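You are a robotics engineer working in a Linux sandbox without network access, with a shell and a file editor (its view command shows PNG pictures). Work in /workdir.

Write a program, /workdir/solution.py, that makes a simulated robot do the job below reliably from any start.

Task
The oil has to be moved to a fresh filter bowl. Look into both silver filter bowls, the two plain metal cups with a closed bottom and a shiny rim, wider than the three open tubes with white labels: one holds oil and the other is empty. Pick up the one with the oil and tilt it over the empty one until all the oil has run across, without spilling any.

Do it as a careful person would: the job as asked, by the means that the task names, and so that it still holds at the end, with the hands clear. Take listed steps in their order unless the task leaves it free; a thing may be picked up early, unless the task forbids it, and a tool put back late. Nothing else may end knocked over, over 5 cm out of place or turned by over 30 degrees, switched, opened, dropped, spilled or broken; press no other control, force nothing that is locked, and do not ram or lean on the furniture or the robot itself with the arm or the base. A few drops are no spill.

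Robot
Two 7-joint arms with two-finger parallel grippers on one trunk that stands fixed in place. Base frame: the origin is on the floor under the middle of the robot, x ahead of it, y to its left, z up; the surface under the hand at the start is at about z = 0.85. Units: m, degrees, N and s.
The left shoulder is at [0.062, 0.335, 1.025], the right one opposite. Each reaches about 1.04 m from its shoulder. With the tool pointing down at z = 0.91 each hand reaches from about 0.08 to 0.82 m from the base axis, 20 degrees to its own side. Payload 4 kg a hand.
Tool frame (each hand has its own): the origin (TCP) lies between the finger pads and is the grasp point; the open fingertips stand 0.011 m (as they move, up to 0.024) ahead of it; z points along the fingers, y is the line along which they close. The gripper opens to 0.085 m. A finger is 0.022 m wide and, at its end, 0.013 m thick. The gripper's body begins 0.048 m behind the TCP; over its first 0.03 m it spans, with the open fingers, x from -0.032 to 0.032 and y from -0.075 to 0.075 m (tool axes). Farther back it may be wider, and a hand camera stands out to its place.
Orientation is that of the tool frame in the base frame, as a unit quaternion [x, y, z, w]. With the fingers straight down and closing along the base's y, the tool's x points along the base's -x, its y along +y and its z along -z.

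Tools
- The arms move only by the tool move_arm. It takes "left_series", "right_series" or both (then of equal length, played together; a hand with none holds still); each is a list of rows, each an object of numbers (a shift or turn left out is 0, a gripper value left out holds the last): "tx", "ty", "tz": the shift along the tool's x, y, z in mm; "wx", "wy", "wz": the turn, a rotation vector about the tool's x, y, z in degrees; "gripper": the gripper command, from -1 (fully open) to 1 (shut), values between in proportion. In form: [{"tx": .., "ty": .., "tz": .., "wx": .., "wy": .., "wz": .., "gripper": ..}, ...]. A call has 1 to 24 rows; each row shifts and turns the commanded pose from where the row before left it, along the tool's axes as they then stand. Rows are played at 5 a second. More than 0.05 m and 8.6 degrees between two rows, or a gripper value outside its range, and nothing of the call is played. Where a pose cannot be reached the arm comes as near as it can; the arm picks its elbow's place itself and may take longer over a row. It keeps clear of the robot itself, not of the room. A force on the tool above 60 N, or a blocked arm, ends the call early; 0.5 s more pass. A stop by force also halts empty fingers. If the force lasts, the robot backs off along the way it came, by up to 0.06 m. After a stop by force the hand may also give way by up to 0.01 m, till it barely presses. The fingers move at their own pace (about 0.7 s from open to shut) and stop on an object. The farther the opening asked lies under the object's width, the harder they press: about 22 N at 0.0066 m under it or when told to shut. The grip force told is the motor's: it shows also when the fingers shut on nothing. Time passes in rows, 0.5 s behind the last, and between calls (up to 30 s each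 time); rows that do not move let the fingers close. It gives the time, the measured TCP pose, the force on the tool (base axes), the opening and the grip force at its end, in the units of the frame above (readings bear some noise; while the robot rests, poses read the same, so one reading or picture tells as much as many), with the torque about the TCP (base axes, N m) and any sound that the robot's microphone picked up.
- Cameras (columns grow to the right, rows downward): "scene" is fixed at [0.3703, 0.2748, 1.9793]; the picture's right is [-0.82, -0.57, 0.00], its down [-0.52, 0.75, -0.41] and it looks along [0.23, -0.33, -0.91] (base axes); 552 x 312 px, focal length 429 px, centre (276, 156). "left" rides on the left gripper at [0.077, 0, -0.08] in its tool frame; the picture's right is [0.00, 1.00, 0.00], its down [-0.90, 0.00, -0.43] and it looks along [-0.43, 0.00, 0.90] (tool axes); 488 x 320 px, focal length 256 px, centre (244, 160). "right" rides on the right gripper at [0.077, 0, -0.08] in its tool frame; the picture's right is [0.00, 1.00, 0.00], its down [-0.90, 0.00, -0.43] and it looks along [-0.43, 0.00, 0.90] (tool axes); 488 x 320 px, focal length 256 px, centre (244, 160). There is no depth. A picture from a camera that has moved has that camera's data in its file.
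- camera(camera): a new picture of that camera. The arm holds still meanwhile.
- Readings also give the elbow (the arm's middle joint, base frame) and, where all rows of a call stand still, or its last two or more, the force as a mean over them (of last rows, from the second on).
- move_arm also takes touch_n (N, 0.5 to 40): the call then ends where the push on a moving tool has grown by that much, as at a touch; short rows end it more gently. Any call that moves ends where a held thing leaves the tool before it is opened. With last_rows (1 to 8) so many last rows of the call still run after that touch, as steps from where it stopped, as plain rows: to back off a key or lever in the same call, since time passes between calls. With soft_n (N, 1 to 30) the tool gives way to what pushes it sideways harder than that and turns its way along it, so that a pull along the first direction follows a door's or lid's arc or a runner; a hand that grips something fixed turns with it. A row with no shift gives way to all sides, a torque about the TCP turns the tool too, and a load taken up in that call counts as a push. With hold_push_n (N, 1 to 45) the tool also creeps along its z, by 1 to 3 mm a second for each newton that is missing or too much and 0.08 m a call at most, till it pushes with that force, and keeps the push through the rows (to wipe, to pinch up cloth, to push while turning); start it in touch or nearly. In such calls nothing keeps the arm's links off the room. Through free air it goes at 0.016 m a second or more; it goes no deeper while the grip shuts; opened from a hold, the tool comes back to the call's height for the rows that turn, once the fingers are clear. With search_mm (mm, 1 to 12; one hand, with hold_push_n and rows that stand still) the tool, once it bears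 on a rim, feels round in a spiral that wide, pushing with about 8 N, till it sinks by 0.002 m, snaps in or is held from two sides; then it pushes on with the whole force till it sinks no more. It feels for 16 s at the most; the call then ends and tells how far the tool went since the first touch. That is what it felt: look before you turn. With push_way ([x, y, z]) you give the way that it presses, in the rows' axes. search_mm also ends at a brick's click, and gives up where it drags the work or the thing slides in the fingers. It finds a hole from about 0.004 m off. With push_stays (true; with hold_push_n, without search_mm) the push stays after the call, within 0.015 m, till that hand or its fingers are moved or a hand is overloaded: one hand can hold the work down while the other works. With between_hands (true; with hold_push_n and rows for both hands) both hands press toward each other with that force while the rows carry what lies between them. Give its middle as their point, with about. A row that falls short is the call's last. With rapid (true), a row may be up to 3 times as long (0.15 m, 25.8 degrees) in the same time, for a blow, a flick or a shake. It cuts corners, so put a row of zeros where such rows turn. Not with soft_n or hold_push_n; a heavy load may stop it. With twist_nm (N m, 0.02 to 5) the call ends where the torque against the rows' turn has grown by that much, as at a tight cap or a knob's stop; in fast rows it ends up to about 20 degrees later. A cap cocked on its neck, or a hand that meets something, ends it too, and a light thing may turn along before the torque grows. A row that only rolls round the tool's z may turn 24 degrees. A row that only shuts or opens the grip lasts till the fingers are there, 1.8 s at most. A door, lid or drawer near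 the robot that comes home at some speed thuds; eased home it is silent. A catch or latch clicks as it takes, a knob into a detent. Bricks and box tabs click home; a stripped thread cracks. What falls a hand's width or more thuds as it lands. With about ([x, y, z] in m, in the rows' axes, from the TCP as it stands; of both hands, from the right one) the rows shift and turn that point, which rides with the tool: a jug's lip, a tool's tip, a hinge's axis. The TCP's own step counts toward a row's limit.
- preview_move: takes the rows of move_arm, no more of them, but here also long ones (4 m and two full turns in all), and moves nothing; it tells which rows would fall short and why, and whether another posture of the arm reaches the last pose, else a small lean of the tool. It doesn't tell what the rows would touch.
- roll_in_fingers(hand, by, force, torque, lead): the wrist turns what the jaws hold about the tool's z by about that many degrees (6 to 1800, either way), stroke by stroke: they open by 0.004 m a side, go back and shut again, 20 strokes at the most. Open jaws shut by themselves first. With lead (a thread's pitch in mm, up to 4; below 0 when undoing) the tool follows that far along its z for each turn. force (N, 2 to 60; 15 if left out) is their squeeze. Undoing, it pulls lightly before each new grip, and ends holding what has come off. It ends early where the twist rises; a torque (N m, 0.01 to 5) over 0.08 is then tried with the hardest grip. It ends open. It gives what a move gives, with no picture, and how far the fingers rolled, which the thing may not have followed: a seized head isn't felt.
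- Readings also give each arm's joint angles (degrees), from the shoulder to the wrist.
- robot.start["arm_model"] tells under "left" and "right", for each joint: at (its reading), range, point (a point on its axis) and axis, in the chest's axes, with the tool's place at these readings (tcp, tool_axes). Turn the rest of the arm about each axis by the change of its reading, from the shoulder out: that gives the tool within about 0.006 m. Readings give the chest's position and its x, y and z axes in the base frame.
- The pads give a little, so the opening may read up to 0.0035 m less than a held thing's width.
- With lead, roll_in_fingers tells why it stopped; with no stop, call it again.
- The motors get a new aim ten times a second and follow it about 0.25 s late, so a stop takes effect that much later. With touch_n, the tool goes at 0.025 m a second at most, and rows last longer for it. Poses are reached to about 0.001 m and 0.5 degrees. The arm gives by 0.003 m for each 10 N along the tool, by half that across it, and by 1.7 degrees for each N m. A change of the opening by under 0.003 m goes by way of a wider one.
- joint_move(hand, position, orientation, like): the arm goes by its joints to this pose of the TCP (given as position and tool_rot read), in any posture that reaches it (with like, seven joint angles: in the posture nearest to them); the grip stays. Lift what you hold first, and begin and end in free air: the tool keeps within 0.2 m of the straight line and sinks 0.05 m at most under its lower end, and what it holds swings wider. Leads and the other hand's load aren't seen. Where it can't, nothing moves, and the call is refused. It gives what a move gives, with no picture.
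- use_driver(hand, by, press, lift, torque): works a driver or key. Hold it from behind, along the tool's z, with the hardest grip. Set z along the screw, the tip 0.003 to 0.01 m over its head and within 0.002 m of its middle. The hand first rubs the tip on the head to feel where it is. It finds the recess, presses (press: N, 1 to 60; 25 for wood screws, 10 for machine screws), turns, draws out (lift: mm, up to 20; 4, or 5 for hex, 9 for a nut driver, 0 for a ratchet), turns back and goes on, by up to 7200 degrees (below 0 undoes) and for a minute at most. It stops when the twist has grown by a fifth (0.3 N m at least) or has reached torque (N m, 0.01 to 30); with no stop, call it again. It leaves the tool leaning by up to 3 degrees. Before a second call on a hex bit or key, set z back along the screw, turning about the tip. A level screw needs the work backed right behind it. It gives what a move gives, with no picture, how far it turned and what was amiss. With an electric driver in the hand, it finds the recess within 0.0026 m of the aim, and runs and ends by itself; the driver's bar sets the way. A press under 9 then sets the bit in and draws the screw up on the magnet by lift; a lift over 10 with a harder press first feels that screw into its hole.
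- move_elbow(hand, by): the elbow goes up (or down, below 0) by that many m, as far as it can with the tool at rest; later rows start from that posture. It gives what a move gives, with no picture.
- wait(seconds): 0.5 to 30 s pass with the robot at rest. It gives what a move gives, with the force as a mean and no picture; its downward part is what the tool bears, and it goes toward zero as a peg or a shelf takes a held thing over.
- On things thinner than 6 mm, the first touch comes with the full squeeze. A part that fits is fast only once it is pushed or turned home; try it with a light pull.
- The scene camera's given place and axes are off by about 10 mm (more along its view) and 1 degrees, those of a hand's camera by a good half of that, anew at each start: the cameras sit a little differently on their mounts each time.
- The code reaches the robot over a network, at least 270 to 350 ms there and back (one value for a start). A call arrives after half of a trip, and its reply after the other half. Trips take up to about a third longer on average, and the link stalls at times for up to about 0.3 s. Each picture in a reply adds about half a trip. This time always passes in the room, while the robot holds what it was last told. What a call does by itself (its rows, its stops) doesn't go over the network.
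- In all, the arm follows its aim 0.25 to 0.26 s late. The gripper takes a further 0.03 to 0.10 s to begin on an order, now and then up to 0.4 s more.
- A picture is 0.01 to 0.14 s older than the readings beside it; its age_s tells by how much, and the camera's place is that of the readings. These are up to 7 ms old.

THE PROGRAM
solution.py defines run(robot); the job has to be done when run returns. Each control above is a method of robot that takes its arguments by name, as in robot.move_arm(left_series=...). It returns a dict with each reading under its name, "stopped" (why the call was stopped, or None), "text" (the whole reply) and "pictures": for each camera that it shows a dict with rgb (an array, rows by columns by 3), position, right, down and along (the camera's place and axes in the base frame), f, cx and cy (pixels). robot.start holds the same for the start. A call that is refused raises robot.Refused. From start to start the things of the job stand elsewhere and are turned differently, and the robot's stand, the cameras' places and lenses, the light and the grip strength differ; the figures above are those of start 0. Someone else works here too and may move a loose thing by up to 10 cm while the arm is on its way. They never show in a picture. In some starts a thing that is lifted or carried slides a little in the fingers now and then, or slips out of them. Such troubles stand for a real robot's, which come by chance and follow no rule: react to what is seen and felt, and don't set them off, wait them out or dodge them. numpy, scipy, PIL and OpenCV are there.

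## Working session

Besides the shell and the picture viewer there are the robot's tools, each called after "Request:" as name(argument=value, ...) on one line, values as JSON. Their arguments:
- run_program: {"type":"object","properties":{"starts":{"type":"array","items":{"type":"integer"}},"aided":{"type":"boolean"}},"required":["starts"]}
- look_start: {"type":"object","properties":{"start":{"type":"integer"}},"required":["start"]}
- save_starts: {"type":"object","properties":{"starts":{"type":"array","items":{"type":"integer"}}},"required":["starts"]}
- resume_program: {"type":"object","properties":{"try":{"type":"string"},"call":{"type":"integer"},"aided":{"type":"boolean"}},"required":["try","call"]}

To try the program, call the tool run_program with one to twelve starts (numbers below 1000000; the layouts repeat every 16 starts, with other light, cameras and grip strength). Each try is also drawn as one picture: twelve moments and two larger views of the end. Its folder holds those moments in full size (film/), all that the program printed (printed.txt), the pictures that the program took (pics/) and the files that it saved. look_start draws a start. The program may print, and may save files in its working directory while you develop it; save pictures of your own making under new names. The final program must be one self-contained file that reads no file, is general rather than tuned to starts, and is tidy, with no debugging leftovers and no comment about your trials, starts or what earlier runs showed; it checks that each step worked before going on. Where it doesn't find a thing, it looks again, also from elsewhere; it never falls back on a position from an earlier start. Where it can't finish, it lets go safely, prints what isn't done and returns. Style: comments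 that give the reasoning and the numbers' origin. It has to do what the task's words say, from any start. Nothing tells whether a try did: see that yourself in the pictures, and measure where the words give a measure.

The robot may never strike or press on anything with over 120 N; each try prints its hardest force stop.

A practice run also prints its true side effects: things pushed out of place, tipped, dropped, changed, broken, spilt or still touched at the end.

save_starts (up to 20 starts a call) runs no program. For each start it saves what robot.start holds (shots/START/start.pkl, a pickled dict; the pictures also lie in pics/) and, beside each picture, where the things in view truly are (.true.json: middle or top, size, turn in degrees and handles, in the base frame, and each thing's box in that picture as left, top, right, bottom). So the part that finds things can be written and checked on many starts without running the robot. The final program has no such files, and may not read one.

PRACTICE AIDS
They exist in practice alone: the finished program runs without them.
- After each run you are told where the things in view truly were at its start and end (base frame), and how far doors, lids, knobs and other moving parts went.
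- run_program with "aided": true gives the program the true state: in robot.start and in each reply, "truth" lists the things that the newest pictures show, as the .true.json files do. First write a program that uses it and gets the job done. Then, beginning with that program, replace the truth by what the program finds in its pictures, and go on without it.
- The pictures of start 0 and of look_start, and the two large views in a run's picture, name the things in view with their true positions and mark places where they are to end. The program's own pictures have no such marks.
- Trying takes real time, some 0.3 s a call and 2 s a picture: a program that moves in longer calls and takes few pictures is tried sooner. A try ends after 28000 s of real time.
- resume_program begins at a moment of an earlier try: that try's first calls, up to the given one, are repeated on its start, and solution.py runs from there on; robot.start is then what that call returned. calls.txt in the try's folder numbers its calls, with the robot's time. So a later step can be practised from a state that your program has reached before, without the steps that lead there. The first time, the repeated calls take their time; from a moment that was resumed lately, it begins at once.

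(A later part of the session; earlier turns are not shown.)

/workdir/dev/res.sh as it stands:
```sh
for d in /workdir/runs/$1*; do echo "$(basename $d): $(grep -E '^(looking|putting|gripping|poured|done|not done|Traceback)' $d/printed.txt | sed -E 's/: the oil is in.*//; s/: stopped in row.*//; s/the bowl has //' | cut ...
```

Request:
run_program(starts=[14,30,15,23,35,4,46,36,37,38,39,40], aided=true)

```text
start 14: the program ran to its end; ended at 249 s after 112 calls; force stops 0; side effects: none; picture: runs/013_start14/film.png
truly, at the start (base frame, m): filter bowl middle [0.996, 0.057, 0.91], turned -44.0 degrees; filter bowl middle [0.564, -0.192, 0.91], turned 155.0 degrees
truly, at the end (base frame, m): filter bowl middle [0.998, 0.057, 0.91], turned -42.0 degrees; filter bowl middle [0.564, -0.192, 0.91], turned 155.0 degrees; metal sleeve middle [0.64, -0.477, 0.905], turned -123.0 degrees; sponge middle [1.013, -0.104, 0.866]
truly, parts that move: tare key slides from 0 (shut) to 2 (open) mm: -0 at the start, -0 to -0 on the way, -0 at the end; ultrasonic bath power button slides from 0 (shut) to 2 (open) mm: -0 at the start, -0 to -0 on the way, -0 at the end; ultrasonic bath timer knob turns from 0 (shut) to 270 (open) degrees: 0 at the start, 0 to 0 on the way, 0 at the end

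start 30: the program ran to its end; ended at 201 s after 85 calls; force stops 0; side effects: none; picture: runs/013_start30/film.png
truly, at the start (base frame, m): filter bowl middle [0.996, 0.057, 0.91], turned -44.0 degrees; filter bowl middle [0.564, -0.192, 0.91], turned 155.0 degrees
truly, at the end (base frame, m): filter bowl middle [0.997, 0.058, 0.91], turned -45.0 degrees; filter bowl middle [0.564, -0.192, 0.91], turned 155.0 degrees; metal sleeve middle [0.64, -0.477, 0.905], turned -123.0 degrees; sponge middle [1.013, -0.104, 0.866]
truly, parts that move: tare key slides from 0 (shut) to 2 (open) mm: -0 at the start, -0 to -0 on the way, -0 at the end; ultrasonic bath power button slides from 0 (shut) to 2 (open) mm: -0 at the start, -0 to -0 on the way, -0 at the end; ultrasonic bath timer knob turns from 0 (shut) to 270 (open) degrees: 0 at the start, 0 to 0 on the way, 0 at the end

start 15: the program ran to its end; ended at 237 s after 108 calls; force stops 0; side effects: none; picture: runs/013_start15/film.png
truly, at the start (base frame, m): filter bowl middle [0.933, 0.193, 0.91], turned -151.0 degrees; filter bowl middle [0.501, -0.107, 0.91], turned -66.0 degrees
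truly, at the end (base frame, m): filter bowl middle [0.93, 0.193, 0.91], turned -163.0 degrees; filter bowl middle [0.501, -0.107, 0.91], turned -66.0 degrees; sponge middle [0.885, -0.008, 0.866]; nut middle [1.007, 0.04, 0.868], turned -95.0 degrees; nut middle [1.034, 0.067, 0.868], turned -135.0 degrees; steel parts dish middle [1.027, 0.048, 0.871], turned -135.0 degrees; nut middle [1.034, 0.039, 0.868], turned -115.0 degrees; metal sleeve middle [0.534, -0.442, 0.905], turned -123.0 degrees; filter housing middle [0.721, -0.346, 0.995], turned -131.0 degrees
truly, parts that move: sander trigger turns from 0 (shut) to 6 (open) degrees: -0 at the start, -0 to -0 on the way, -0 at the end; tare key slides from 0 (shut) to 2 (open) mm: -0 at the start, -0 to -0 on the way, -0 at the end; ultrasonic bath power button slides from 0 (shut) to 2 (open) mm: -0 at the start, -0 to -0 on the way, -0 at the end; ultrasonic bath timer knob turns from 0 (shut) to 270 (open) degrees: 0 at the start, 0 to 0 on the way, 0 at the end

start 23: the program ran to its end; ended at 196 s after 88 calls; force stops 0; side effects: none; picture: runs/013_start23/film.png
truly, at the start (base frame, m): filter bowl middle [0.856, 0.229, 0.91], turned -134.0 degrees; filter bowl middle [0.786, -0.084, 0.91], turned -11.0 degrees
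truly, at the end (base frame, m): filter bowl middle [0.855, 0.23, 0.91], turned -136.0 degrees; filter bowl middle [0.786, -0.084, 0.91], turned -11.0 degrees; filter housing middle [0.757, -0.382, 0.995], turned -131.0 degrees; sponge middle [0.933, -0.056, 0.866]
truly, parts that move: tare key slides from 0 (shut) to 2 (open) mm: -0 at the start, -0 to -0 on the way, -0 at the end

start 35: the program ran to its end; ended at 203 s after 81 calls; force stops 0; side effects: none; picture: runs/013_start35/film.png
truly, at the start (base frame, m): filter bowl middle [0.808, -0.035, 0.91], turned 4.0 degrees; filter bowl middle [0.478, -0.223, 0.91], turned -175.0 degrees
truly, at the end (base frame, m): filter bowl middle [0.808, -0.035, 0.91], turned 0.0 degrees; filter bowl middle [0.478, -0.223, 0.91], turned -175.0 degrees; sponge middle [0.904, -0.098, 0.866]; nut middle [1.026, -0.05, 0.868], turned -95.0 degrees; filter housing middle [0.721, -0.417, 0.995], turned -131.0 degrees
truly, parts that move: tare key slides from 0 (shut) to 2 (open) mm: -0 at the start, -0 to -0 on the way, -0 at the end

start 4: the program ran to its end; ended at 223 s after 108 calls; force stops 0; side effects: none; picture: runs/013_start4/film.png
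truly, at the start (base frame, m): filter bowl middle [0.629, -0.073, 0.91], turned 138.0 degrees; filter bowl middle [0.559, -0.365, 0.91], turned -64.0 degrees
truly, at the end (base frame, m): filter bowl middle [0.691, -0.303, 0.91], turned 144.0 degrees; filter bowl middle [0.559, -0.365, 0.91], turned -64.0 degrees; filter housing middle [0.757, -0.453, 0.995], turned -131.0 degrees; metal sleeve middle [0.569, -0.548, 0.905], turned -123.0 degrees; metal sleeve middle [0.647, -0.633, 0.905], turned -143.0 degrees
truly, parts that move: tare key slides from 0 (shut) to 2 (open) mm: -0 at the start, -0 to -0 on the way, -0 at the end

start 46: the program ran to its end; ended at 220 s after 93 calls; force stops 0; side effects: none; picture: runs/013_start46/film.png
truly, at the start (base frame, m): filter bowl middle [0.996, 0.057, 0.91], turned -44.0 degrees; filter bowl middle [0.564, -0.192, 0.91], turned 155.0 degrees
truly, at the end (base frame, m): filter bowl middle [0.996, 0.056, 0.91], turned -42.0 degrees; filter bowl middle [0.564, -0.192, 0.91], turned 155.0 degrees; metal sleeve middle [0.64, -0.477, 0.905], turned -123.0 degrees; sponge middle [1.013, -0.104, 0.866]
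truly, parts that move: tare key slides from 0 (shut) to 2 (open) mm: -0 at the start, -0 to -0 on the way, -0 at the end; ultrasonic bath power button slides from 0 (shut) to 2 (open) mm: -0 at the start, -0 to -0 on the way, -0 at the end; ultrasonic bath timer knob turns from 0 (shut) to 270 (open) degrees: 0 at the start, 0 to 0 on the way, 0 at the end

start 36: the program ran to its end; ended at 194 s after 83 calls; force stops 0; side effects: none; picture: runs/013_start36/film.png
truly, at the start (base frame, m): filter bowl middle [0.629, -0.073, 0.91], turned 138.0 degrees; filter bowl middle [0.559, -0.365, 0.91], turned -64.0 degrees
truly, at the end (base frame, m): filter bowl middle [0.629, -0.072, 0.91], turned 139.0 degrees; filter bowl middle [0.559, -0.365, 0.91], turned -64.0 degrees
truly, parts that move: tare key slides from 0 (shut) to 2 (open) mm: -0 at the start, -0 to -0 on the way, -0 at the end

start 37: the program ran to its end; ended at 187 s after 74 calls; force stops 0; side effects: none; picture: runs/013_start37/film.png
truly, at the start (base frame, m): filter bowl middle [0.924, 0.091, 0.91], turned -133.0 degrees; filter bowl middle [0.775, 0.0, 0.91], turned 26.0 degrees
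truly, at the end (base frame, m): filter bowl middle [0.923, 0.092, 0.91], turned -138.0 degrees; filter bowl middle [0.775, 0.0, 0.91], turned 26.0 degrees; sponge middle [0.977, -0.029, 0.866]; metal sleeve middle [0.583, -0.548, 0.905], turned -133.0 degrees; scouring pad middle [0.453, -0.601, 0.855]; nut middle [1.098, 0.019, 0.868], turned -95.0 degrees; metal sleeve middle [0.605, -0.442, 0.905], turned -123.0 degrees; nut middle [1.125, 0.046, 0.868], turned -135.0 degrees; steel parts dish middle [1.118, 0.028, 0.871], turned -135.0 degrees; nut middle [1.126, 0.019, 0.868], turned -115.0 degrees
truly, parts that move: tare key slides from 0 (shut) to 2 (open) mm: -0 at the start, -0 to -0 on the way, -0 at the end; ultrasonic bath power button slides from 0 (shut) to 2 (open) mm: -0 at the start, -0 to -0 on the way, -0 at the end

start 38: the program ran to its end; ended at 210 s after 97 calls; force stops 0; side effects: none; picture: runs/013_start38/film.png
truly, at the start (base frame, m): filter bowl middle [0.924, 0.098, 0.91], turned 1.0 degrees; filter bowl middle [0.688, 0.006, 0.91], turned 104.0 degrees
truly, at the end (base frame, m): filter bowl middle [0.924, 0.099, 0.91], turned 5.0 degrees; filter bowl middle [0.688, 0.006, 0.91], turned 104.0 degrees; sponge middle [0.977, -0.07, 0.866]; metal sleeve middle [0.583, -0.548, 0.905], turned -133.0 degrees; scouring pad middle [0.453, -0.601, 0.855]; metal sleeve middle [0.605, -0.442, 0.905], turned -123.0 degrees; nut middle [1.098, -0.022, 0.868], turned -95.0 degrees; nut middle [1.125, 0.005, 0.868], turned -135.0 degrees
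truly, parts that move: tare key slides from 0 (shut) to 2 (open) mm: -0 at the start, -0 to -0 on the way, -0 at the end; ultrasonic bath power button slides from 0 (shut) to 2 (open) mm: -0 at the start, -0 to -0 on the way, -0 at the end

start 39: the program ran to its end; ended at 195 s after 86 calls; force stops 0; side effects: none; picture: runs/013_start39/film.png
truly, at the start (base frame, m): filter bowl middle [0.856, 0.229, 0.91], turned -134.0 degrees; filter bowl middle [0.786, -0.084, 0.91], turned -11.0 degrees
truly, at the end (base frame, m): filter bowl middle [0.855, 0.228, 0.91], turned -136.0 degrees; filter bowl middle [0.786, -0.084, 0.91], turned -11.0 degrees; filter housing middle [0.757, -0.382, 0.995], turned -131.0 degrees; sponge middle [0.933, -0.056, 0.866]
truly, parts that move: tare key slides from 0 (shut) to 2 (open) mm: -0 at the start, -0 to -0 on the way, -0 at the end

start 40: the program ran to its end; ended at 178 s after 74 calls; force stops 0; side effects: none; picture: runs/013_start40/film.png
truly, at the start (base frame, m): filter bowl middle [0.781, 0.098, 0.91], turned 35.0 degrees; filter bowl middle [0.559, -0.072, 0.91], turned -53.0 degrees
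truly, at the end (base frame, m): filter bowl middle [0.782, 0.099, 0.91], turned 34.0 degrees; filter bowl middle [0.559, -0.072, 0.91], turned -53.0 degrees; sponge middle [0.912, -0.035, 0.866]
truly, parts that move: tare key slides from 0 (shut) to 2 (open) mm: -0 at the start, -0 to -0 on the way, -0 at the end
```

```bash
cd /workdir && bash dev/res.sh 013_ && ls runs | tail -20
```

```text
013_start14: gripping anew: slid by 0.025 m|poured 2.0 N of oil|gripping anew: slid by 0.031 m|gripping anew: slid by 0.028 m|done|
013_start15: poured 1.9 N of oil|gripping anew: slid by 0.032 m|gripping anew: slid by 0.026 m|done|
013_start23: gripping anew: slid by 0.022 m|poured 2.0 N of oil|done|
013_start30: poured 1.9 N of oil|done|
013_start35: poured 1.7 N of oil|done|
013_start36: poured 1.6 N of oil|done|
013_start37: poured 1.7 N of oil|done|
013_start38: gripping anew: slid by 0.025 m|poured 1.8 N of oil|gripping anew: slid by 0.024 m|done|
013_start39: poured 1.8 N of oil|gripping anew: slid by 0.013 m|done|
013_start4: poured 1.8 N of oil|gripping anew: slid by 0.018 m|gripping anew: slid by 0.014 m|gripping anew: slid by 0.016 m|gripping anew: slid by 0.014 m|gripping anew: slid by 0.015 m|looking again: the left arm fell short by 0.006 m|done|
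013_start40: poured 1.8 N of oil|done|
013_start46: gripping anew: slid by 0.016 m|poured 1.7 N of oil|done|
012_start23
012_start30
012_start31
012_start32
012_start33
012_start34
012_start35
012_start4
013_start14
013_start15
013_start23
013_start30
013_start35
013_start36
013_start37
013_start38
013_start39
013_start4
013_start40
013_start46
```

```bash
cd /workdir && cat dev/p1_vision.py
```

```text
"""Pour the oil from one filter bowl into the other.

The scene camera proposes where bowls may stand; a hand camera looks into each and
tells oil from empty.  One hand takes the oil bowl from the side and tilts it about
its lip over the empty one, while the other hand's camera watches that one.  The bowl
is then put back, and both are looked into again.

Lengths are in m, angles in degrees.  A bowl's place is the middle of its rim.  An
azimuth is the direction in which the fingers point, seen from above, 0 being ahead.
"""
from collections import namedtuple

import cv2
import numpy as np
from scipy import ndimage
from scipy.spatial.transform import Rotation

UP = np.array([0.0, 0.0, 1.0])

# The bowl, measured in close pictures: a flat ring on a collar, and a step inside.
BENCH_Z = 0.85
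BOWL_HEIGHT = 0.120
RIM_Z = BENCH_Z + BOWL_HEIGHT
RIM_OUTER, RIM_INNER = 0.0367, 0.0337
STEP_INNER, COLLAR = 0.0316, 0.012
WALL = 0.0345


# ---------------------------------------------------------------- geometry

def turn(axis, degrees):
    return Rotation.from_rotvec(np.radians(degrees) * np.asarray(axis, float)).as_matrix()


def heading(azimuth):
    return np.array([np.cos(np.radians(azimuth)), np.sin(np.radians(azimuth)), 0.0])


def bearing(vector):
    return np.degrees(np.arctan2(vector[1], vector[0]))


def apart(a, b):
    """Distance seen from above."""
    return np.hypot(a[0] - b[0], a[1] - b[1])


def facing(azimuth, pitch=0.0):
    """Tool axes with the camera on top and the fingers pitched below the level."""
    ahead = heading(azimuth)
    right = np.cross(ahead, UP)
    return turn(right, -pitch) @ np.column_stack([UP, right, ahead])


def grid(*axes):
    return np.stack(np.meshgrid(*axes, indexing="ij"), -1).reshape(-1, len(axes))


def span(half, step):
    return np.arange(-round(half / step), round(half / step) + 1) * step


def climb(score, x, spread, rounds=7, batch=96):
    """Maximise score (a batch of parameter rows -> values) by the cross-entropy method."""
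    rng = np.random.default_rng(0)
    x, cov = np.array(x, float), np.diag(np.square(spread))
    for _ in range(rounds):
        tries = rng.multivariate_normal(x, cov, batch)
        best = tries[np.argsort(-score(tries))[:batch // 8]]
        cov = 0.25 * cov + 0.75 * (best - x).T @ (best - x) / len(best)
        x = best.mean(0)
    return x, float(score(x[None])[0])


# ---------------------------------------------------------------- pictures

def edge_field(rgb, blur=0.9):
    """Per pixel: the gradient's direction as a double angle, scaled by a strength of 0 to 1.

    Polished metal is lighter than its background here and darker there, so the sign of
    an edge is dropped.  The logarithm makes it independent of exposure, and the strength
    saturates (half at 4 % a pixel) so that one highlight cannot outvote a faint outline.
    """
    level = cv2.GaussianBlur(np.log(rgb.astype(np.float32) + 40), (0, 0), blur)
    gx = cv2.Sobel(level, cv2.CV_32F, 1, 0) * (blur / 8)
    gy = cv2.Sobel(level, cv2.CV_32F, 0, 1) * (blur / 8)
    xx, yy, xy = (gx * gx).mean(2), (gy * gy).mean(2), (gx * gy).mean(2)
    size = np.sqrt(xx + yy) + 1e-6
    return np.dstack([xx - yy, 2 * xy]) / (size * (size + 0.04))[..., None]


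def sample(image, pixels):
    """Bilinear values at an array of pixel positions; zero outside the image."""
    flat = pixels.reshape(-1, 2).astype(np.float32)
    rows = np.pad(flat, ((0, -len(flat) % 1024), (0, 0))).reshape(-1, 1024, 2)
    values = cv2.remap(image, rows, None, cv2.INTER_LINEAR)
    return values.reshape(rows.shape[0] * 1024, -1)[:len(flat)].reshape(*pixels.shape[:-1], -1)


class View:
    """A picture with its camera's geometry."""

    def __init__(self, picture):
        self.rgb = np.asarray(picture["rgb"])
        self.origin = np.array(picture["position"], float)
        self.axes = np.array([picture["right"], picture["down"], picture["along"]], float)
        self.f = float(picture["f"])
        self.centre = np.array([picture["cx"], picture["cy"]]) - 0.5
        self.edges = edge_field(self.rgb)
        self.clear = np.zeros(self.rgb.shape[:2], np.float32)   # 0 where the hand is in the way
        self.clear[2:-2, 2:-2] = 1.0

    def remount(self, mount):
        """Correct the camera by a shift along its own axes and a roll about its view."""
        self.origin = self.origin + mount[:3] @ self.axes
        self.axes = self.axes @ turn(self.axes[2], mount[3]).T

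    def depth(self, points):
        return (points - self.origin) @ self.axes[2]

    def project(self, points):
        local = (points - self.origin) @ self.axes.T
        return self.f * local[..., :2] / np.maximum(local[..., 2:], 1e-3) + self.centre

    def hide(self, points):
        """Mark the convex body with these corners as blocking the view."""
        pixels = np.clip(self.project(points), -3000, 3000).astype(np.int32)
        cv2.fillConvexPoly(self.clear, cv2.convexHull(pixels), 0.0)

    def sees(self, points):
        return sample(self.clear, self.project(points))[..., 0] > 0.99

    def matcher(self, slack=0.0):
        """A function of outline points and tangents: how well an edge runs along each (-1 to 1).

        With slack (pixels) the edges are spread, so that a coarse grid cannot step over them.
        """
        edges = cv2.GaussianBlur(self.edges, (0, 0), slack) if slack else self.edges

        def match(points, tangents):
            pixels = self.project(points)
            du, dv = np.moveaxis(self.project(points + 1e-3 * tangents) - pixels, -1, 0)
            a, b = np.moveaxis(sample(edges, pixels), -1, 0)
            return -(a * (du * du - dv * dv) + b * 2 * du * dv) / (du * du + dv * dv + 1e-12)
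        return match


def ring(count):
    """Unit vectors to points on a level circle, and its tangents there."""
    angle = np.arange(count) * 2 * np.pi / count
    radial = np.column_stack([np.cos(angle), np.sin(angle), 0 * angle])
    return radial, np.cross(UP, radial)


def rim_outline(eye, count=48):
    """Points and tangents of the rim's edges that show from eye (both from the rim's middle).

    These are the flat ring's two edges, and the inner step where it shows through the mouth.
    """
    radial, tangent = ring(count)
    points, tangents = [RIM_OUTER * radial, RIM_INNER * radial], [tangent, tangent]
    step = STEP_INNER * radial - COLLAR * UP
    in_mouth = step + (eye - step) * COLLAR / (max(eye[2], 0.0) + COLLAR)
    shows = np.hypot(in_mouth[:, 0], in_mouth[:, 1]) < STEP_INNER - 0.001
    return np.vstack(points + [step[shows]]), np.vstack(tangents + [tangent[shows]])


def wall_outline(eye):
    """Points and tangents of the two sides and the foot of a standing bowl, as seen from eye."""
    reach = np.hypot(eye[0], eye[1])
    if reach < 2 * WALL:
        return np.zeros((0, 3)), np.zeros((0, 3))
    half = np.degrees(np.arccos(WALL / reach))
    drops = np.linspace(0.025, BOWL_HEIGHT - 0.015, 10)
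    sides = [WALL * heading(bearing(eye) + s * half) - d * UP for s in (-1, 1) for d in drops]
    foot = [heading(bearing(eye) + a) for a in np.linspace(-0.7, 0.7, 10) * half]
    points = np.vstack([sides, (WALL - 0.001) * np.array(foot) - (BOWL_HEIGHT - 0.002) * UP])
    return points, np.vstack([np.tile(UP, (len(sides), 1)), np.cross(UP, foot)])


def ring_peaks(view, middle, half, count):
    """Places within half of middle where something like a rim shows.

    Redrawn on the level plane of the rims, each rim is a true circle of known radius, so
    one convolution tries all places.
    """
    cell = 0.0015
    offsets = span(half + RIM_OUTER, cell)
    plane = middle + grid(offsets, offsets, [0.0]).reshape(len(offsets), -1, 3)
    pixels = view.project(plane)
    per_cell = view.f * cell / max(view.depth(middle), 0.1)
    source = cv2.GaussianBlur(view.rgb, (0, 0), max(0.4 * per_cell, 0.01))
    shown = sample(view.clear, pixels)[..., 0] > 0.99
    shown = ndimage.binary_erosion(shown, iterations=3).astype(np.float32)
    edges = edge_field(sample(source, pixels), max(1.0, 0.7 / per_cell)) * shown[..., None]

    rows, columns = np.meshgrid(*[span(RIM_OUTER + 0.003, cell)] * 2, indexing="ij")
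    band = np.exp(-0.5 * ((np.hypot(rows, columns) - (RIM_OUTER + RIM_INNER) / 2) / 0.0015) ** 2)
    band /= band.sum()
    angle = 2 * np.arctan2(rows, columns)

    def spread(image, kernel):
        return cv2.filter2D(image, -1, kernel, borderType=cv2.BORDER_CONSTANT)

    votes = spread(edges[..., 0], band * np.cos(angle)) + spread(edges[..., 1], band * np.sin(angle))
    votes /= np.maximum(spread(shown, band), 0.75)
    peaks = (votes == ndimage.maximum_filter(votes, 11)) & (votes > 0.1)
    return plane[peaks][np.argsort(-votes[peaks])[:count]]


def find_bowls(view, middle, half, count=24):
    """(score, place) of whatever looks like a standing bowl near middle, best first.

    A whole ring counts for more than a strong arc, so its three weakest eighths are added
    again; the wall under it tells a rim from a foot or a flat round thing.
    """
    match = view.matcher()
    radial, tangent = ring(48)
    radii = np.linspace(RIM_INNER, RIM_OUTER, 3)[:, None, None, None]
    shifts = grid(span(0.003, 0.001), span(0.003, 0.001), [0.0])[:, None]
    found = []
    for peak in ring_peaks(view, middle, half, count):
        shown = view.sees(peak + RIM_OUTER * radial)
        rims = match(peak + shifts + radii * radial, tangent)
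        rims = (rims.max(0) + rims.mean(0)) / 2 * shown
        best = rims.sum(1).argmax()
        place, rim = peak + shifts[best, 0], rims[best]
        score = rim.sum() / max(shown.sum(), 40) + 0.5 * np.sort(rim.reshape(8, 6).mean(1))[:3].mean()
        points, tangents = wall_outline(view.origin - place)
        if len(points):
            walls = match(place + points + shifts / 3, tangents) * view.sees(place + points)
            score += 0.3 * walls.mean(1).max()
        found.append((float(score), place))
    distinct = []
    for score, place in sorted(found, key=lambda item: -item[0]):
        if all(apart(place, other) > 2 * RIM_OUTER for _, other in distinct):
            distinct.append((score, place))
    return distinct


def shown_outline(view, place):
    """Points and tangents of what the picture shows of a rim at place; None if under a fifth of it."""
    points, tangents = rim_outline(view.origin - place, 64)
    shown = view.sees(place + points)
    return (place + points[shown], tangents[shown]) if shown.mean() > 0.2 else None


def fit_rim(view, guess, slack=0.003):
    """The rim within slack of guess and at its height: its place and its support by edges."""
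    outline = shown_outline(view, guess)
    if outline is None:
        return guess, 0.0
    points, tangents = outline

    def score(match):
        return lambda shifts: match(points + shifts[:, None], tangents).mean(-1)

    shifts = grid(span(slack, 0.001), span(slack, 0.001), [0.0])
    coarse = score(view.matcher(0.0004 * view.f / view.depth(guess)))
    shift, support = climb(score(view.matcher()), shifts[coarse(shifts).argmax()],
                           [0.0007, 0.0007, 0.0], rounds=4, batch=48)
    return guess + shift, support


def rim_scale(view, place):
    """The size of the ring at place that fits best, as a multiple of a bowl's rim."""
    points, tangents = rim_outline(view.origin - place)
    shown = view.sees(place + points)
    match = view.matcher()
    shifts = grid(span(0.008, 0.001), span(0.008, 0.001), [0.0])[:, None]
    scales = np.arange(0.74, 1.25, 0.02)
    fits = [match(place + shifts + scale * points[shown], tangents[shown]).mean(-1).max() for scale in scales]
    return scales[np.argmax(fits)]


def oil_share(view, place):
    """The share of the bowl's mouth that is amber, next to the bare metal of its collar."""
    radial, _ = ring(48)
    level = np.log(view.rgb.astype(np.float32) + 20)
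    amber = (level[..., 0] + level[..., 1]) / 2 - level[..., 2]
    metal = sample(amber, view.project(place + RIM_INNER * radial))
    radii = STEP_INNER * np.sqrt(np.linspace(0.02, 0.95, 16))[:, None, None]
    mouth = sample(amber, view.project(place + radii * radial))
    return float((mouth > np.median(metal) + 0.2).mean())


def pad_outline():
    """Points and tangents of the edges of the two open finger pads, in the tool frame."""
    top, bottom, tip, root = 0.0103, -0.0103, 0.0107, -0.0256
    face, grey, back = 0.0425, 0.0450, 0.0501      # the rubber face, and the grey plate behind it
    lines = [((top, grey, tip), (top, back, tip), 6), ((top, grey, root), (top, back, root), 6),
             ((top, grey, root), (top, grey, tip), 10), ((top, back, root), (top, back, tip), 10),
             ((bottom + 0.002, face, tip), (top - 0.002, face, tip), 8),
             ((bottom, face, root + 0.012), (bottom, face, tip - 0.002), 8)]
    points, tangents = [], []
    for mirror in ([1, 1, 1], [1, -1, 1]):
        for start, end, count in lines:
            start, end = np.multiply(start, mirror), np.multiply(end, mirror)
            points += [start + (end - start) * (i + 0.5) / count for i in range(count)]
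            tangents += [(end - start) / np.linalg.norm(end - start)] * count
    return np.array(points), np.array(tangents)


def fit_mount(view, position, axes):
    """How the hand camera really sits (see View.remount), from where it shows the open fingers.

    The shift is several mm, as much as the gap beside the bowl.  The lean is left out: half a
    degree, so about 1 mm at the distance from the fingers at which the bowls are measured.
    """
    points, tangents = pad_outline()
    points, tangents = position + points @ axes.T, tangents @ axes.T
    swing = np.radians(np.cross(view.axes[2], points - view.origin))

    def score(match):
        return lambda m: match(points - (m[:, None, :3] @ view.axes) - m[:, None, 3:] * swing, tangents).mean(-1)

    mounts = grid(span(0.015, 0.0015), span(0.015, 0.0015), span(0.024, 0.003), [0.0])
    start = mounts[score(view.matcher(1.5))(mounts).argmax()]
    return climb(score(view.matcher()), start, [0.001, 0.001, 0.002, 0.4])


Grip = namedtuple("Grip", "ahead left depth pitch")
Grip.__doc__ = """How the bowl sits in the hand.

With the bowl upright, the middle of its rim is ahead of, left of and by depth above the TCP,
and the fingers point pitch below the level.
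"""


def bowl_in_tool(grips):
    """For rows of grips: the bowl's axes (ahead, left, up, as rows) and its rim, in the tool frame."""
    grips = np.asarray(grips, float)
    c, s = np.cos(np.radians(grips[..., 3])), np.sin(np.radians(grips[..., 3]))
    zero = 0 * c
    axes = np.stack([np.stack([s, zero, c], -1), np.stack([zero, zero - 1, zero], -1), np.stack([c, zero, -s], -1)], -2)
    return axes, (grips[..., None, :3] @ axes)[..., 0, :]


def fit_grip(view, position, axes, last):
    """The grip as the hand's own camera shows it, and its support by edges.

    The pads centre the bowl between them, so it can only slide and swing in their plane.
    """
    eye = (view.origin - position) @ axes

    def score(near, slack, count):
        match = view.matcher(slack)
        bowl, rim = bowl_in_tool(near)
        points, tangents = rim_outline(bowl @ (eye - rim), count)

        def of(grips):
            bowl, rim = bowl_in_tool(grips)
            support = match(position + (rim[:, None] + points @ bowl) @ axes.T, tangents @ bowl @ axes.T).mean(-1)
            # Seen edge-on, a rim would fit any straight edge behind it.
            return support * np.clip(((eye - rim) * bowl[:, 2]).sum(-1) / 0.015, 0, 1)
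        return of

    grips = grid(last.ahead + span(0.008, 0.002), [last.left], np.arange(0.0, 0.076, 0.0015), last.pitch + span(12, 2.0))
    starts = grips[np.argsort(-score(last, 3.0, 32)(grips))[:8]]
    rough = [climb(score(start, 2.0, 48), start, [0.001, 0.001, 0.001, 1.5], rounds=4, batch=48) for start in (*starts, last)]
    fits = [climb(score(start, 0.0, 64), start, [0.0005, 0.0005, 0.0005, 0.7])
            for start in (last, *(start for start, _ in sorted(rough, key=lambda fit: -fit[1])[:2]))]
    best, support = max(fits, key=lambda fit: fit[1])
    return Grip(*best), support
```

```bash
cd /workdir && sed -n 1,420p dev/p2_job.py
```

```text
# ---------------------------------------------------------------- arms

WRIST = 0.31                    # from the wrist's bend to the TCP (arm model)
WRIST_REACH = (0.27, 0.727)     # from the shoulder: 0.24 to 0.735 by the arm model, less a margin
FINGER_GAP = 0.0854             # fully open


class Disturbed(Exception):
    """A step did not come out as planned; the job can be taken up again from a fresh look."""


class Unfinished(Exception):
    """The job cannot be finished."""


class Arm:
    """One arm with its gripper and camera.  A pose is a TCP position and a matrix of tool axes."""

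    def __init__(self, robot, name, readings):
        self.robot, self.name, self.readings = robot, name, readings
        self.outward = 1 if name == "left" else -1
        chest = np.array(readings["chest axes"]).T
        self.shoulder = readings["chest position"] + chest @ robot.start["arm_model"][name]["point"][1]
        self.mount = np.zeros(4)
        self.finger_edges = []

    def reading(self, key):
        return self.readings[f"{self.name}_{key}"]

    @property
    def pose(self):
        return np.array(self.reading("position")), Rotation.from_quat(self.reading("tool_rot")).as_matrix()

    def azimuth_to(self, place):
        return bearing(place - self.shoulder)

    def reaches(self, pose):
        position, axes = pose
        return WRIST_REACH[0] < np.linalg.norm(position - WRIST * axes[:, 2] - self.shoulder) < WRIST_REACH[1]

    def play(self, rows, **options):
        reply = self.robot.move_arm(**{f"{self.name}_series": rows}, **options)
        self.readings.update(reply)
        return reply["stopped"]

    def glide(self, path, speed=0.2, spin=35.0, **options):
        """Go through the poses of path, easing in and out, at up to speed (m/s) and spin (degrees/s).

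        Returns why the robot stopped on the way, or None.
        """
        poses = [self.pose, *path]
        turns = [Rotation.from_matrix(a[1].T @ b[1]).as_rotvec() for a, b in zip(poses, poses[1:])]
        lengths = [5 * max(np.linalg.norm(b[0] - a[0]) / speed, np.degrees(np.linalg.norm(w)) / spin, 1e-6)
                   for a, b, w in zip(poses, poses[1:], turns)]     # in rows, which play at 5 a second
        marks = np.append(0.0, np.cumsum(lengths))

        def pose_at(mark):
            i = min(np.searchsorted(marks, mark, side="right"), len(lengths)) - 1
            part = (mark - marks[i]) / lengths[i]
            return (poses[i][0] + part * (poses[i + 1][0] - poses[i][0]),
                    poses[i][1] @ Rotation.from_rotvec(part * turns[i]).as_matrix())

        calls = int(np.ceil(marks[-1] / 22))    # a call takes 24 rows; easing costs two
        count = int(np.ceil(marks[-1] / calls)) + 2
        pace = np.minimum(3, np.minimum(np.arange(1, count + 1), np.arange(count, 0, -1)))
        position, axes = poses[0]
        for call in range(calls):
            rows = []
            for mark in (call + np.cumsum(pace) / pace.sum()) * marks[-1] / calls:
                next_position, next_axes = pose_at(mark)
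                step = [*1000 * (next_position - position) @ axes,
                        *Rotation.from_matrix(axes.T @ next_axes).as_rotvec(degrees=True)]
                rows.append(dict(zip(("tx", "ty", "tz", "wx", "wy", "wz"), map(float, step))))
                position, axes = next_position, next_axes
            stopped = self.play(rows, **options)
            if stopped:
                return stopped
        return None

    def miss(self, pose):
        """How far the tool is from pose; a degree counts as 2 mm, as it does at the bowl's foot."""
        position, axes = self.pose
        angle = np.degrees(Rotation.from_matrix(axes.T @ pose[1]).magnitude())
        return max(np.linalg.norm(position - pose[0]), 0.002 * angle)

    def go(self, path, within=0.008, **pace):
        """Glide along path and make sure of having arrived."""
        for poses in (path, path[-1:]):
            stopped = self.glide(poses, **pace)
            if stopped:
                raise Disturbed(f"the {self.name} arm stopped: {stopped}")
            if self.miss(path[-1]) < within:
                return
        if self.miss(path[-1]) > 2 * within:
            raise Disturbed(f"the {self.name} arm fell short by {self.miss(path[-1]):.3f} m")

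    def raise_elbow(self):
        """The robot lets the elbow drift sideways and down, toward the trunk; joint 3 shows how far."""
        if abs(self.reading("joint angles")[2]) > 15:
            self.readings.update(self.robot.move_elbow(hand=self.name, by=0.2))

    def park(self):
        """Wait high up and off to the arm's own side, with the camera on top."""
        if self.pose[0][2] < HIGH - 0.05:
            self.go([self.risen()], within=0.03)
        azimuth = 35 * self.outward
        position = self.shoulder + 0.38 * heading(azimuth)
        position[2] = HIGH + 0.05
        if apart(position, self.pose[0]) < 0.02:
            return
        # Elbow up and the last joint in mid range, which leaves it free to pour either way.
        like = [-azimuth, -15.0, 0.0, 90.0, 0.0, 70.0, 0.0]
        axes = facing(azimuth, 55)
        try:
            self.readings.update(self.robot.joint_move(
                hand=self.name, position=position.tolist(),
                orientation=Rotation.from_matrix(axes).as_quat().tolist(), like=like))
        except self.robot.Refused:
            self.go([(position, self.pose[1]), (position, axes)], within=0.03)

    def risen(self):
        """The present pose lifted clear of all that stands on the bench, drawn in if need be."""
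        position = self.pose[0]
        position[2] = max(position[2], HIGH)
        return self.drawn_in((position, facing(self.azimuth_to(position), LOOK_PITCH)))

    def drawn_in(self, pose):
        position, axes = pose
        inward = -heading(self.azimuth_to(position))
        for _ in range(60):
            if self.reaches((position, axes)):
                break
            position = position + 0.005 * inward
        return position, axes

    def look_pose(self, place, height):
        """A pose at that height from which the camera looks down into a bowl at place.

        The stand-off keeps the bowl clear of the fingers in the picture, and the hand at least
        0.3 m from its shoulder.
        """
        azimuth = self.azimuth_to(place)
        back = min(0.07 + 0.8 * (height - LOW), apart(place, self.shoulder) - 0.3)
        position = place - max(back, 0.05) * heading(azimuth)
        position[2] = height
        return self.drawn_in((position, facing(azimuth, LOOK_PITCH)))

    def look(self):
        """A picture of this hand's camera, with its mount corrected and the fingers masked."""
        view = View(self.robot.camera(camera=self.name)["pictures"][self.name])
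        position, axes = self.pose
        half = self.reading("gripper_width") / 2
        if 2 * half > FINGER_GAP - 0.002 and len(self.finger_edges) < 4:
            # The fingers stay put in the picture while the background changes, so average them.
            self.finger_edges.append(view.edges)
            view.edges = np.mean(self.finger_edges, axis=0)
            self.mount, _ = fit_mount(view, position, axes)
            view.edges = self.finger_edges[-1]
        view.remount(self.mount)
        for side in (-1, 1):
            for width, length in ((0.016, (-0.03, 0.018)), (0.04, (-0.06, -0.02))):
                corners = grid([-0.014, 0.014], side * np.array([half - 0.001, half + width]), length)
                view.hide(position + corners @ axes.T)
        return view

    def open(self):
        self.play([{"gripper": -1.0}])

    def shut(self):
        self.play([{"gripper": 1.0}])

    def holds_bowl(self):
        """Whether the fingers are as far apart as a bowl is wide, however firmly they press."""
        return 2 * WALL - 0.005 < self.reading("gripper_width") < FINGER_GAP - 0.003

    def load(self, seconds=1.5):
        """The weight that the hand bears, in N."""
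        self.readings.update(self.robot.wait(seconds=seconds))
        return -self.reading("mean force")[2]


# ---------------------------------------------------------------- planning

HIGH = BENCH_Z + 0.36           # the tallest thing near the bowls, the filter housing, is 0.29
LOW = RIM_Z + 0.09              # close look, once it is sure that a bowl is below
LOOK_PITCH = 45.0               # the camera then looks 70 degrees down

# Gripped 0.06 under the rim: just above the centre of mass, with the rim still in the camera's
# view and room to slide.  The pitch keeps the wrist off the bench; more would bring the palm to the wall.
PLANNED_GRIP = Grip(ahead=0.003, left=0.0, depth=0.06, pitch=10.0)
STAND_OFF, STAND_ABOVE = 0.075, 0.10    # the last look before the grasp: the whole hand still above the rims
LIFT = 0.025                            # so low that a slipping bowl stands before the pads are at its collar
OVER_RIMS = BOWL_HEIGHT + 0.03          # the lift that clears a bowl
LOAD_REACH = 0.92                       # farther out, the shoulder stalls when it lifts the full bowl

STATION = 0.125                 # between the bowls' axes when the tilt begins
READY_TILT, LAST_TILT = 45.0, 125.0     # half full, the bowl begins to run at about 62 degrees
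LIP_SHORT = 0.007               # the lip stays this far before the middle: the stream leaps about as far
LIP_HEIGHT = 0.028              # the least: a short fall, with room for the bowl to slide
CLEARANCE = 0.008               # to the target's rim; twice the errors of its place and the grip together


def tool_pose(grip, rim, azimuth, tip=np.eye(3)):
    """The tool pose that puts the held bowl's rim at rim, upright or turned by tip."""
    axes = tip @ facing(azimuth, grip.pitch)
    return rim - axes @ bowl_in_tool(grip)[1], axes


def lip_short(tilt):
    """Up to READY_TILT the lip travels in over the target's mouth; then it stays there."""
    return np.interp(tilt, [0, READY_TILT], [STATION - RIM_OUTER, LIP_SHORT])


def lip_heights(grip, tilts):
    """How high over the target's rim the lip has to be for the bowl and the lower finger to pass it."""
    # In the tool frame: the finger's back is 0.05 out at the pad and 0.072 at the knuckle.
    finger = grid(span(0.014, 0.007), [0.0], np.linspace(-0.07, 0.017, 30))
    finger[:, 1] = np.interp(finger[:, 2], [-0.029, -0.003], [0.072, 0.050])
    wall = [RIM_OUTER * heading(a) - depth * UP for a in range(-150, -29, 10) for depth in np.linspace(0, 0.08, 21)]
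    hull = np.vstack([finger @ facing(0.0, grip.pitch).T - grip[:3], wall]) - RIM_OUTER * heading(-90)

    every = np.arange(0.0, LAST_TILT + 1, 2.5)
    needed = []
    for tilt in every:
        points = hull @ turn(heading(0), tilt).T + lip_short(tilt) * heading(90)
        outside = np.maximum(np.hypot(points[:, 0], points[:, 1]) - RIM_OUTER, 0)
        near = outside < CLEARANCE
        over_rim = np.sqrt(CLEARANCE ** 2 - outside[near] ** 2) - points[near, 2]
        over_bench = LIFT - BOWL_HEIGHT * (1 - np.cos(np.radians(tilt)))
        needed.append(max(over_bench, over_rim.max(initial=LIP_HEIGHT)))
    # Rising and sinking by 2 mm a degree at most keeps the stream steady.
    return [(needed - 0.002 * abs(every - tilt)).max() for tilt in tilts]


def pour_poses(grip, target, azimuth, side, tilts):
    """The tool poses at these tilts toward the bowl at target; side is 1 to pour to the right."""
    toward = side * heading(azimuth - 90)
    poses = []
    for tilt, height in zip(tilts, lip_heights(grip, tilts)):
        tip = turn(heading(azimuth), side * tilt)
        lip = target - lip_short(tilt) * toward + height * UP
        poses.append(tool_pose(grip, lip - RIM_OUTER * tip @ toward, azimuth, tip))
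    return poses


def lift_at(arm, place):
    """The carrying height: beyond LOAD_REACH the bowl only skims the bench."""
    return np.interp(apart(place, arm.shoulder), [LOAD_REACH, LOAD_REACH + 0.03], [LIFT, 0.006])


def station(target, azimuth, side):
    return target - side * STATION * heading(azimuth - 90)


def hand_gap(held, azimuth, other, sweep=0.0):
    """Seen from above, the gap between a bowl at other and the hand with a bowl at held.

    sweep lengthens the hand backward, for the way in and out.
    """
    offset = other - held
    ahead, aside = offset @ heading(azimuth), abs(offset @ heading(azimuth - 90))
    # Fingers, knuckles and wrist as boxes: rear end, front end, half width.
    boxes = ((-0.03, 0.02, 0.056), (-0.12, -0.03, 0.075), (-0.40, -0.12, 0.05))
    gaps = [np.hypot(max(rear - sweep - ahead, ahead - front, 0), max(aside - half, 0))
            for rear, front, half in boxes]
    return min(*gaps, apart(held, other) - RIM_OUTER) - RIM_OUTER


def carry_gap(start, start_azimuth, end, end_azimuth, other):
    return min(hand_gap(start + part * (end - start), start_azimuth + part * (end_azimuth - start_azimuth), other)
               for part in np.linspace(0, 1, 12))


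def choose_grasp(arm, source, target):
    """(cost, azimuth) of the best side grasp: near the arm's own line, and clear of the target."""
    options = []
    for swing in span(60, 5.0):
        azimuth = arm.azimuth_to(source) + swing
        gap = hand_gap(source, azimuth, target, STAND_OFF)
        if gap > 0.005 and arm.reaches(tool_pose(PLANNED_GRIP, source, azimuth)):
            options.append((abs(swing) + 2000 * max(0.05 - gap, 0), azimuth))
    return min(options, default=None)


def choose_pour(arm, grip, start, start_azimuth, target):
    """(cost, azimuth, side) of the best pour.

    Best is to come straight from start: both ends of that line are on the bench, so the bowl
    is never carried over the floor, nor in among the things behind.
    """
    options = []
    for side in (1, -1):
        for swing in span(40, 5.0):
            azimuth = arm.azimuth_to(target) + swing
            poses = pour_poses(grip, target, azimuth, side, (0, 60, LAST_TILT))
            if not all(arm.reaches(pose) for pose in poses):
                continue
            stretch = max(apart(position, arm.shoulder) for position, _ in poses) - LOAD_REACH
            askew = abs((azimuth - 90 * side - bearing(target - start) + 180) % 360 - 180)
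            gap = carry_gap(start, start_azimuth, station(target, azimuth, side), azimuth, target)
            options.append((askew + swing ** 2 / 40 + 4000 * (max(0.015 - gap, 0) + max(stretch, 0)), azimuth, side))
    return min(options, default=None)


# ---------------------------------------------------------------- the job

Bowl = namedtuple("Bowl", "place oil")

WORK_MIDDLE, WORK_HALF = np.array([0.65, 0.0, RIM_Z]), 0.6     # all that the arms can reach ahead
MOVED = 0.13            # someone may move a bowl by 0.1; the scene camera is off by a few cm
SURE_RIM = 0.3          # support by edges: 0 for chance, 0.6 for a rim sharp all round, so half of one
SAME_SIZE = 0.09        # about half way to the labelled tubes, which are a fifth narrower
HAS_OIL = 0.08          # oil fills a good third of the mouth in the picture; a highlight far less
FIRM_SLIDE = 0.012      # upright, a fresh grip is cheap: take one after half a pad's width
MOST_SLIDE = 0.025      # tilted, go on till the pads, 0.022 wide, are within half of that of the collar
STAGE, MOST_STAGES = 0.1, 20    # the longest carry without a look at the grip


class Job:
    def __init__(self, robot):
        self.robot = robot
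        readings = dict(robot.start)
        self.arms = [Arm(robot, name, readings) for name in ("left", "right")]
        self.source = self.target = None    # the bowls' places as last seen
        self.home = None                    # where the oil bowl was first picked up
        self.holder = self.grip = None      # the arm that holds the bowl, and how
        self.azimuth = None                 # of the hand at the bowl, while it is down there
        self.pouring = None                 # (azimuth, side, tilt) while the bowl is tilted

    def other(self, arm):
        return self.arms[1 - self.arms.index(arm)]

    # ----- finding the bowls

    def hover(self, arm, place):
        """Bring arm's camera high over place, parking the other arm if it is in the way."""
        pose = arm.look_pose(place, HIGH)
        other = self.other(arm)
        parts = np.linspace(0, 1, 12)[:, None]
        mine = np.vstack([arm.shoulder + parts * (pose[0] - arm.shoulder), arm.pose[0] + parts * (pose[0] - arm.pose[0])])
        theirs = other.shoulder + parts * (other.pose[0] - other.shoulder)
        if min(apart(a, b) for a in mine for b in theirs) < 0.2:
            other.park()
        arm.go([arm.risen(), pose], within=0.02)
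        arm.raise_elbow()

    def spot(self, view, place, within=MOVED):
        """The places of all bowls within that distance of place in a hand's picture, nearest first."""
        fits = [fit_rim(view, guess, 0.006) for _, guess in find_bowls(view, place, within, 8)[:4]]
        places = [fitted for fitted, support in fits
                  if support > SURE_RIM and apart(fitted, place) < within and abs(rim_scale(view, fitted) - 1) < SAME_SIZE]
        return sorted(places, key=lambda found: apart(found, place))

    def look_into(self, arm, place, known=()):
        """Find a bowl near place, other than the known ones, and look into it.  None if there is none."""
        def new(view):
            return [p for p in self.spot(view, place) if all(apart(p, k) > 0.06 for k in known)]

        self.hover(arm, place)
        places = new(arm.look())
        for _ in range(3):
            if not places:
                return None
            place = places[0]
            arm.go([arm.look_pose(place, LOW)])
            view = arm.look()
            places = new(view)
            if places and apart(places[0], place) < 0.02:
                return Bowl(places[0], oil_share(view, places[0]))
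        return None

    def nearer_arm(self, place):
        return min(self.arms, key=lambda arm: apart(arm.shoulder, place))

    def leads(self):
        """Places worth a look: where the bowls were, what the scene camera shows, then a sweep by hand."""
        yield from (place for place in (self.target, self.source) if place is not None)
        scene = View(self.robot.camera(camera="scene")["pictures"]["scene"])
        yield from (place for _, place in find_bowls(scene, WORK_MIDDLE, WORK_HALF)[:4])
        for x, y in ((0.5, -0.25), (0.75, -0.2), (0.9, 0.15), (0.6, 0.15), (0.6, 0.5), (0.5, -0.6)):
            middle = np.array([x, y, RIM_Z])
            arm = self.nearer_arm(middle)
            self.hover(arm, middle)
            yield from self.spot(arm.look(), middle, 0.3)

    def look_into_both(self):
        bowls = []
        for lead in self.leads():
            known = [bowl.place for bowl in bowls]
            arm = self.nearer_arm(lead)
            if not 0.3 < apart(lead, arm.shoulder) < 1.15 or any(apart(lead, k) < 0.06 for k in known):
                continue
            bowl = self.look_into(arm, lead, known)
            if bowl:
                bowls.append(bowl)
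            if len(bowls) == 2:
                break
        else:
            raise Disturbed(f"{len(bowls)} of the two bowls found")
        if self.home is None:
            bowls.sort(key=lambda bowl: -bowl.oil)
            if not bowls[0].oil > HAS_OIL > bowls[1].oil:
                raise Disturbed("the bowls do not show as one with oil and one empty")
        else:       # some oil may have run by now, so only their places tell them apart
            bowls.sort(key=lambda bowl: apart(bowl.place, self.source) - apart(bowl.place, self.target))
        return bowls

    def survey(self):
        """Look into both bowls, and set source and target.  Returns the oil that shows in each."""
        try:
            source, target = self.look_into_both()
        except Disturbed as error:
            print(f"looking again: {error}")
            source, target = self.look_into_both()
        self.source, self.target = source.place, target.place
        return source.oil, target.oil

    # ----- picking up
```

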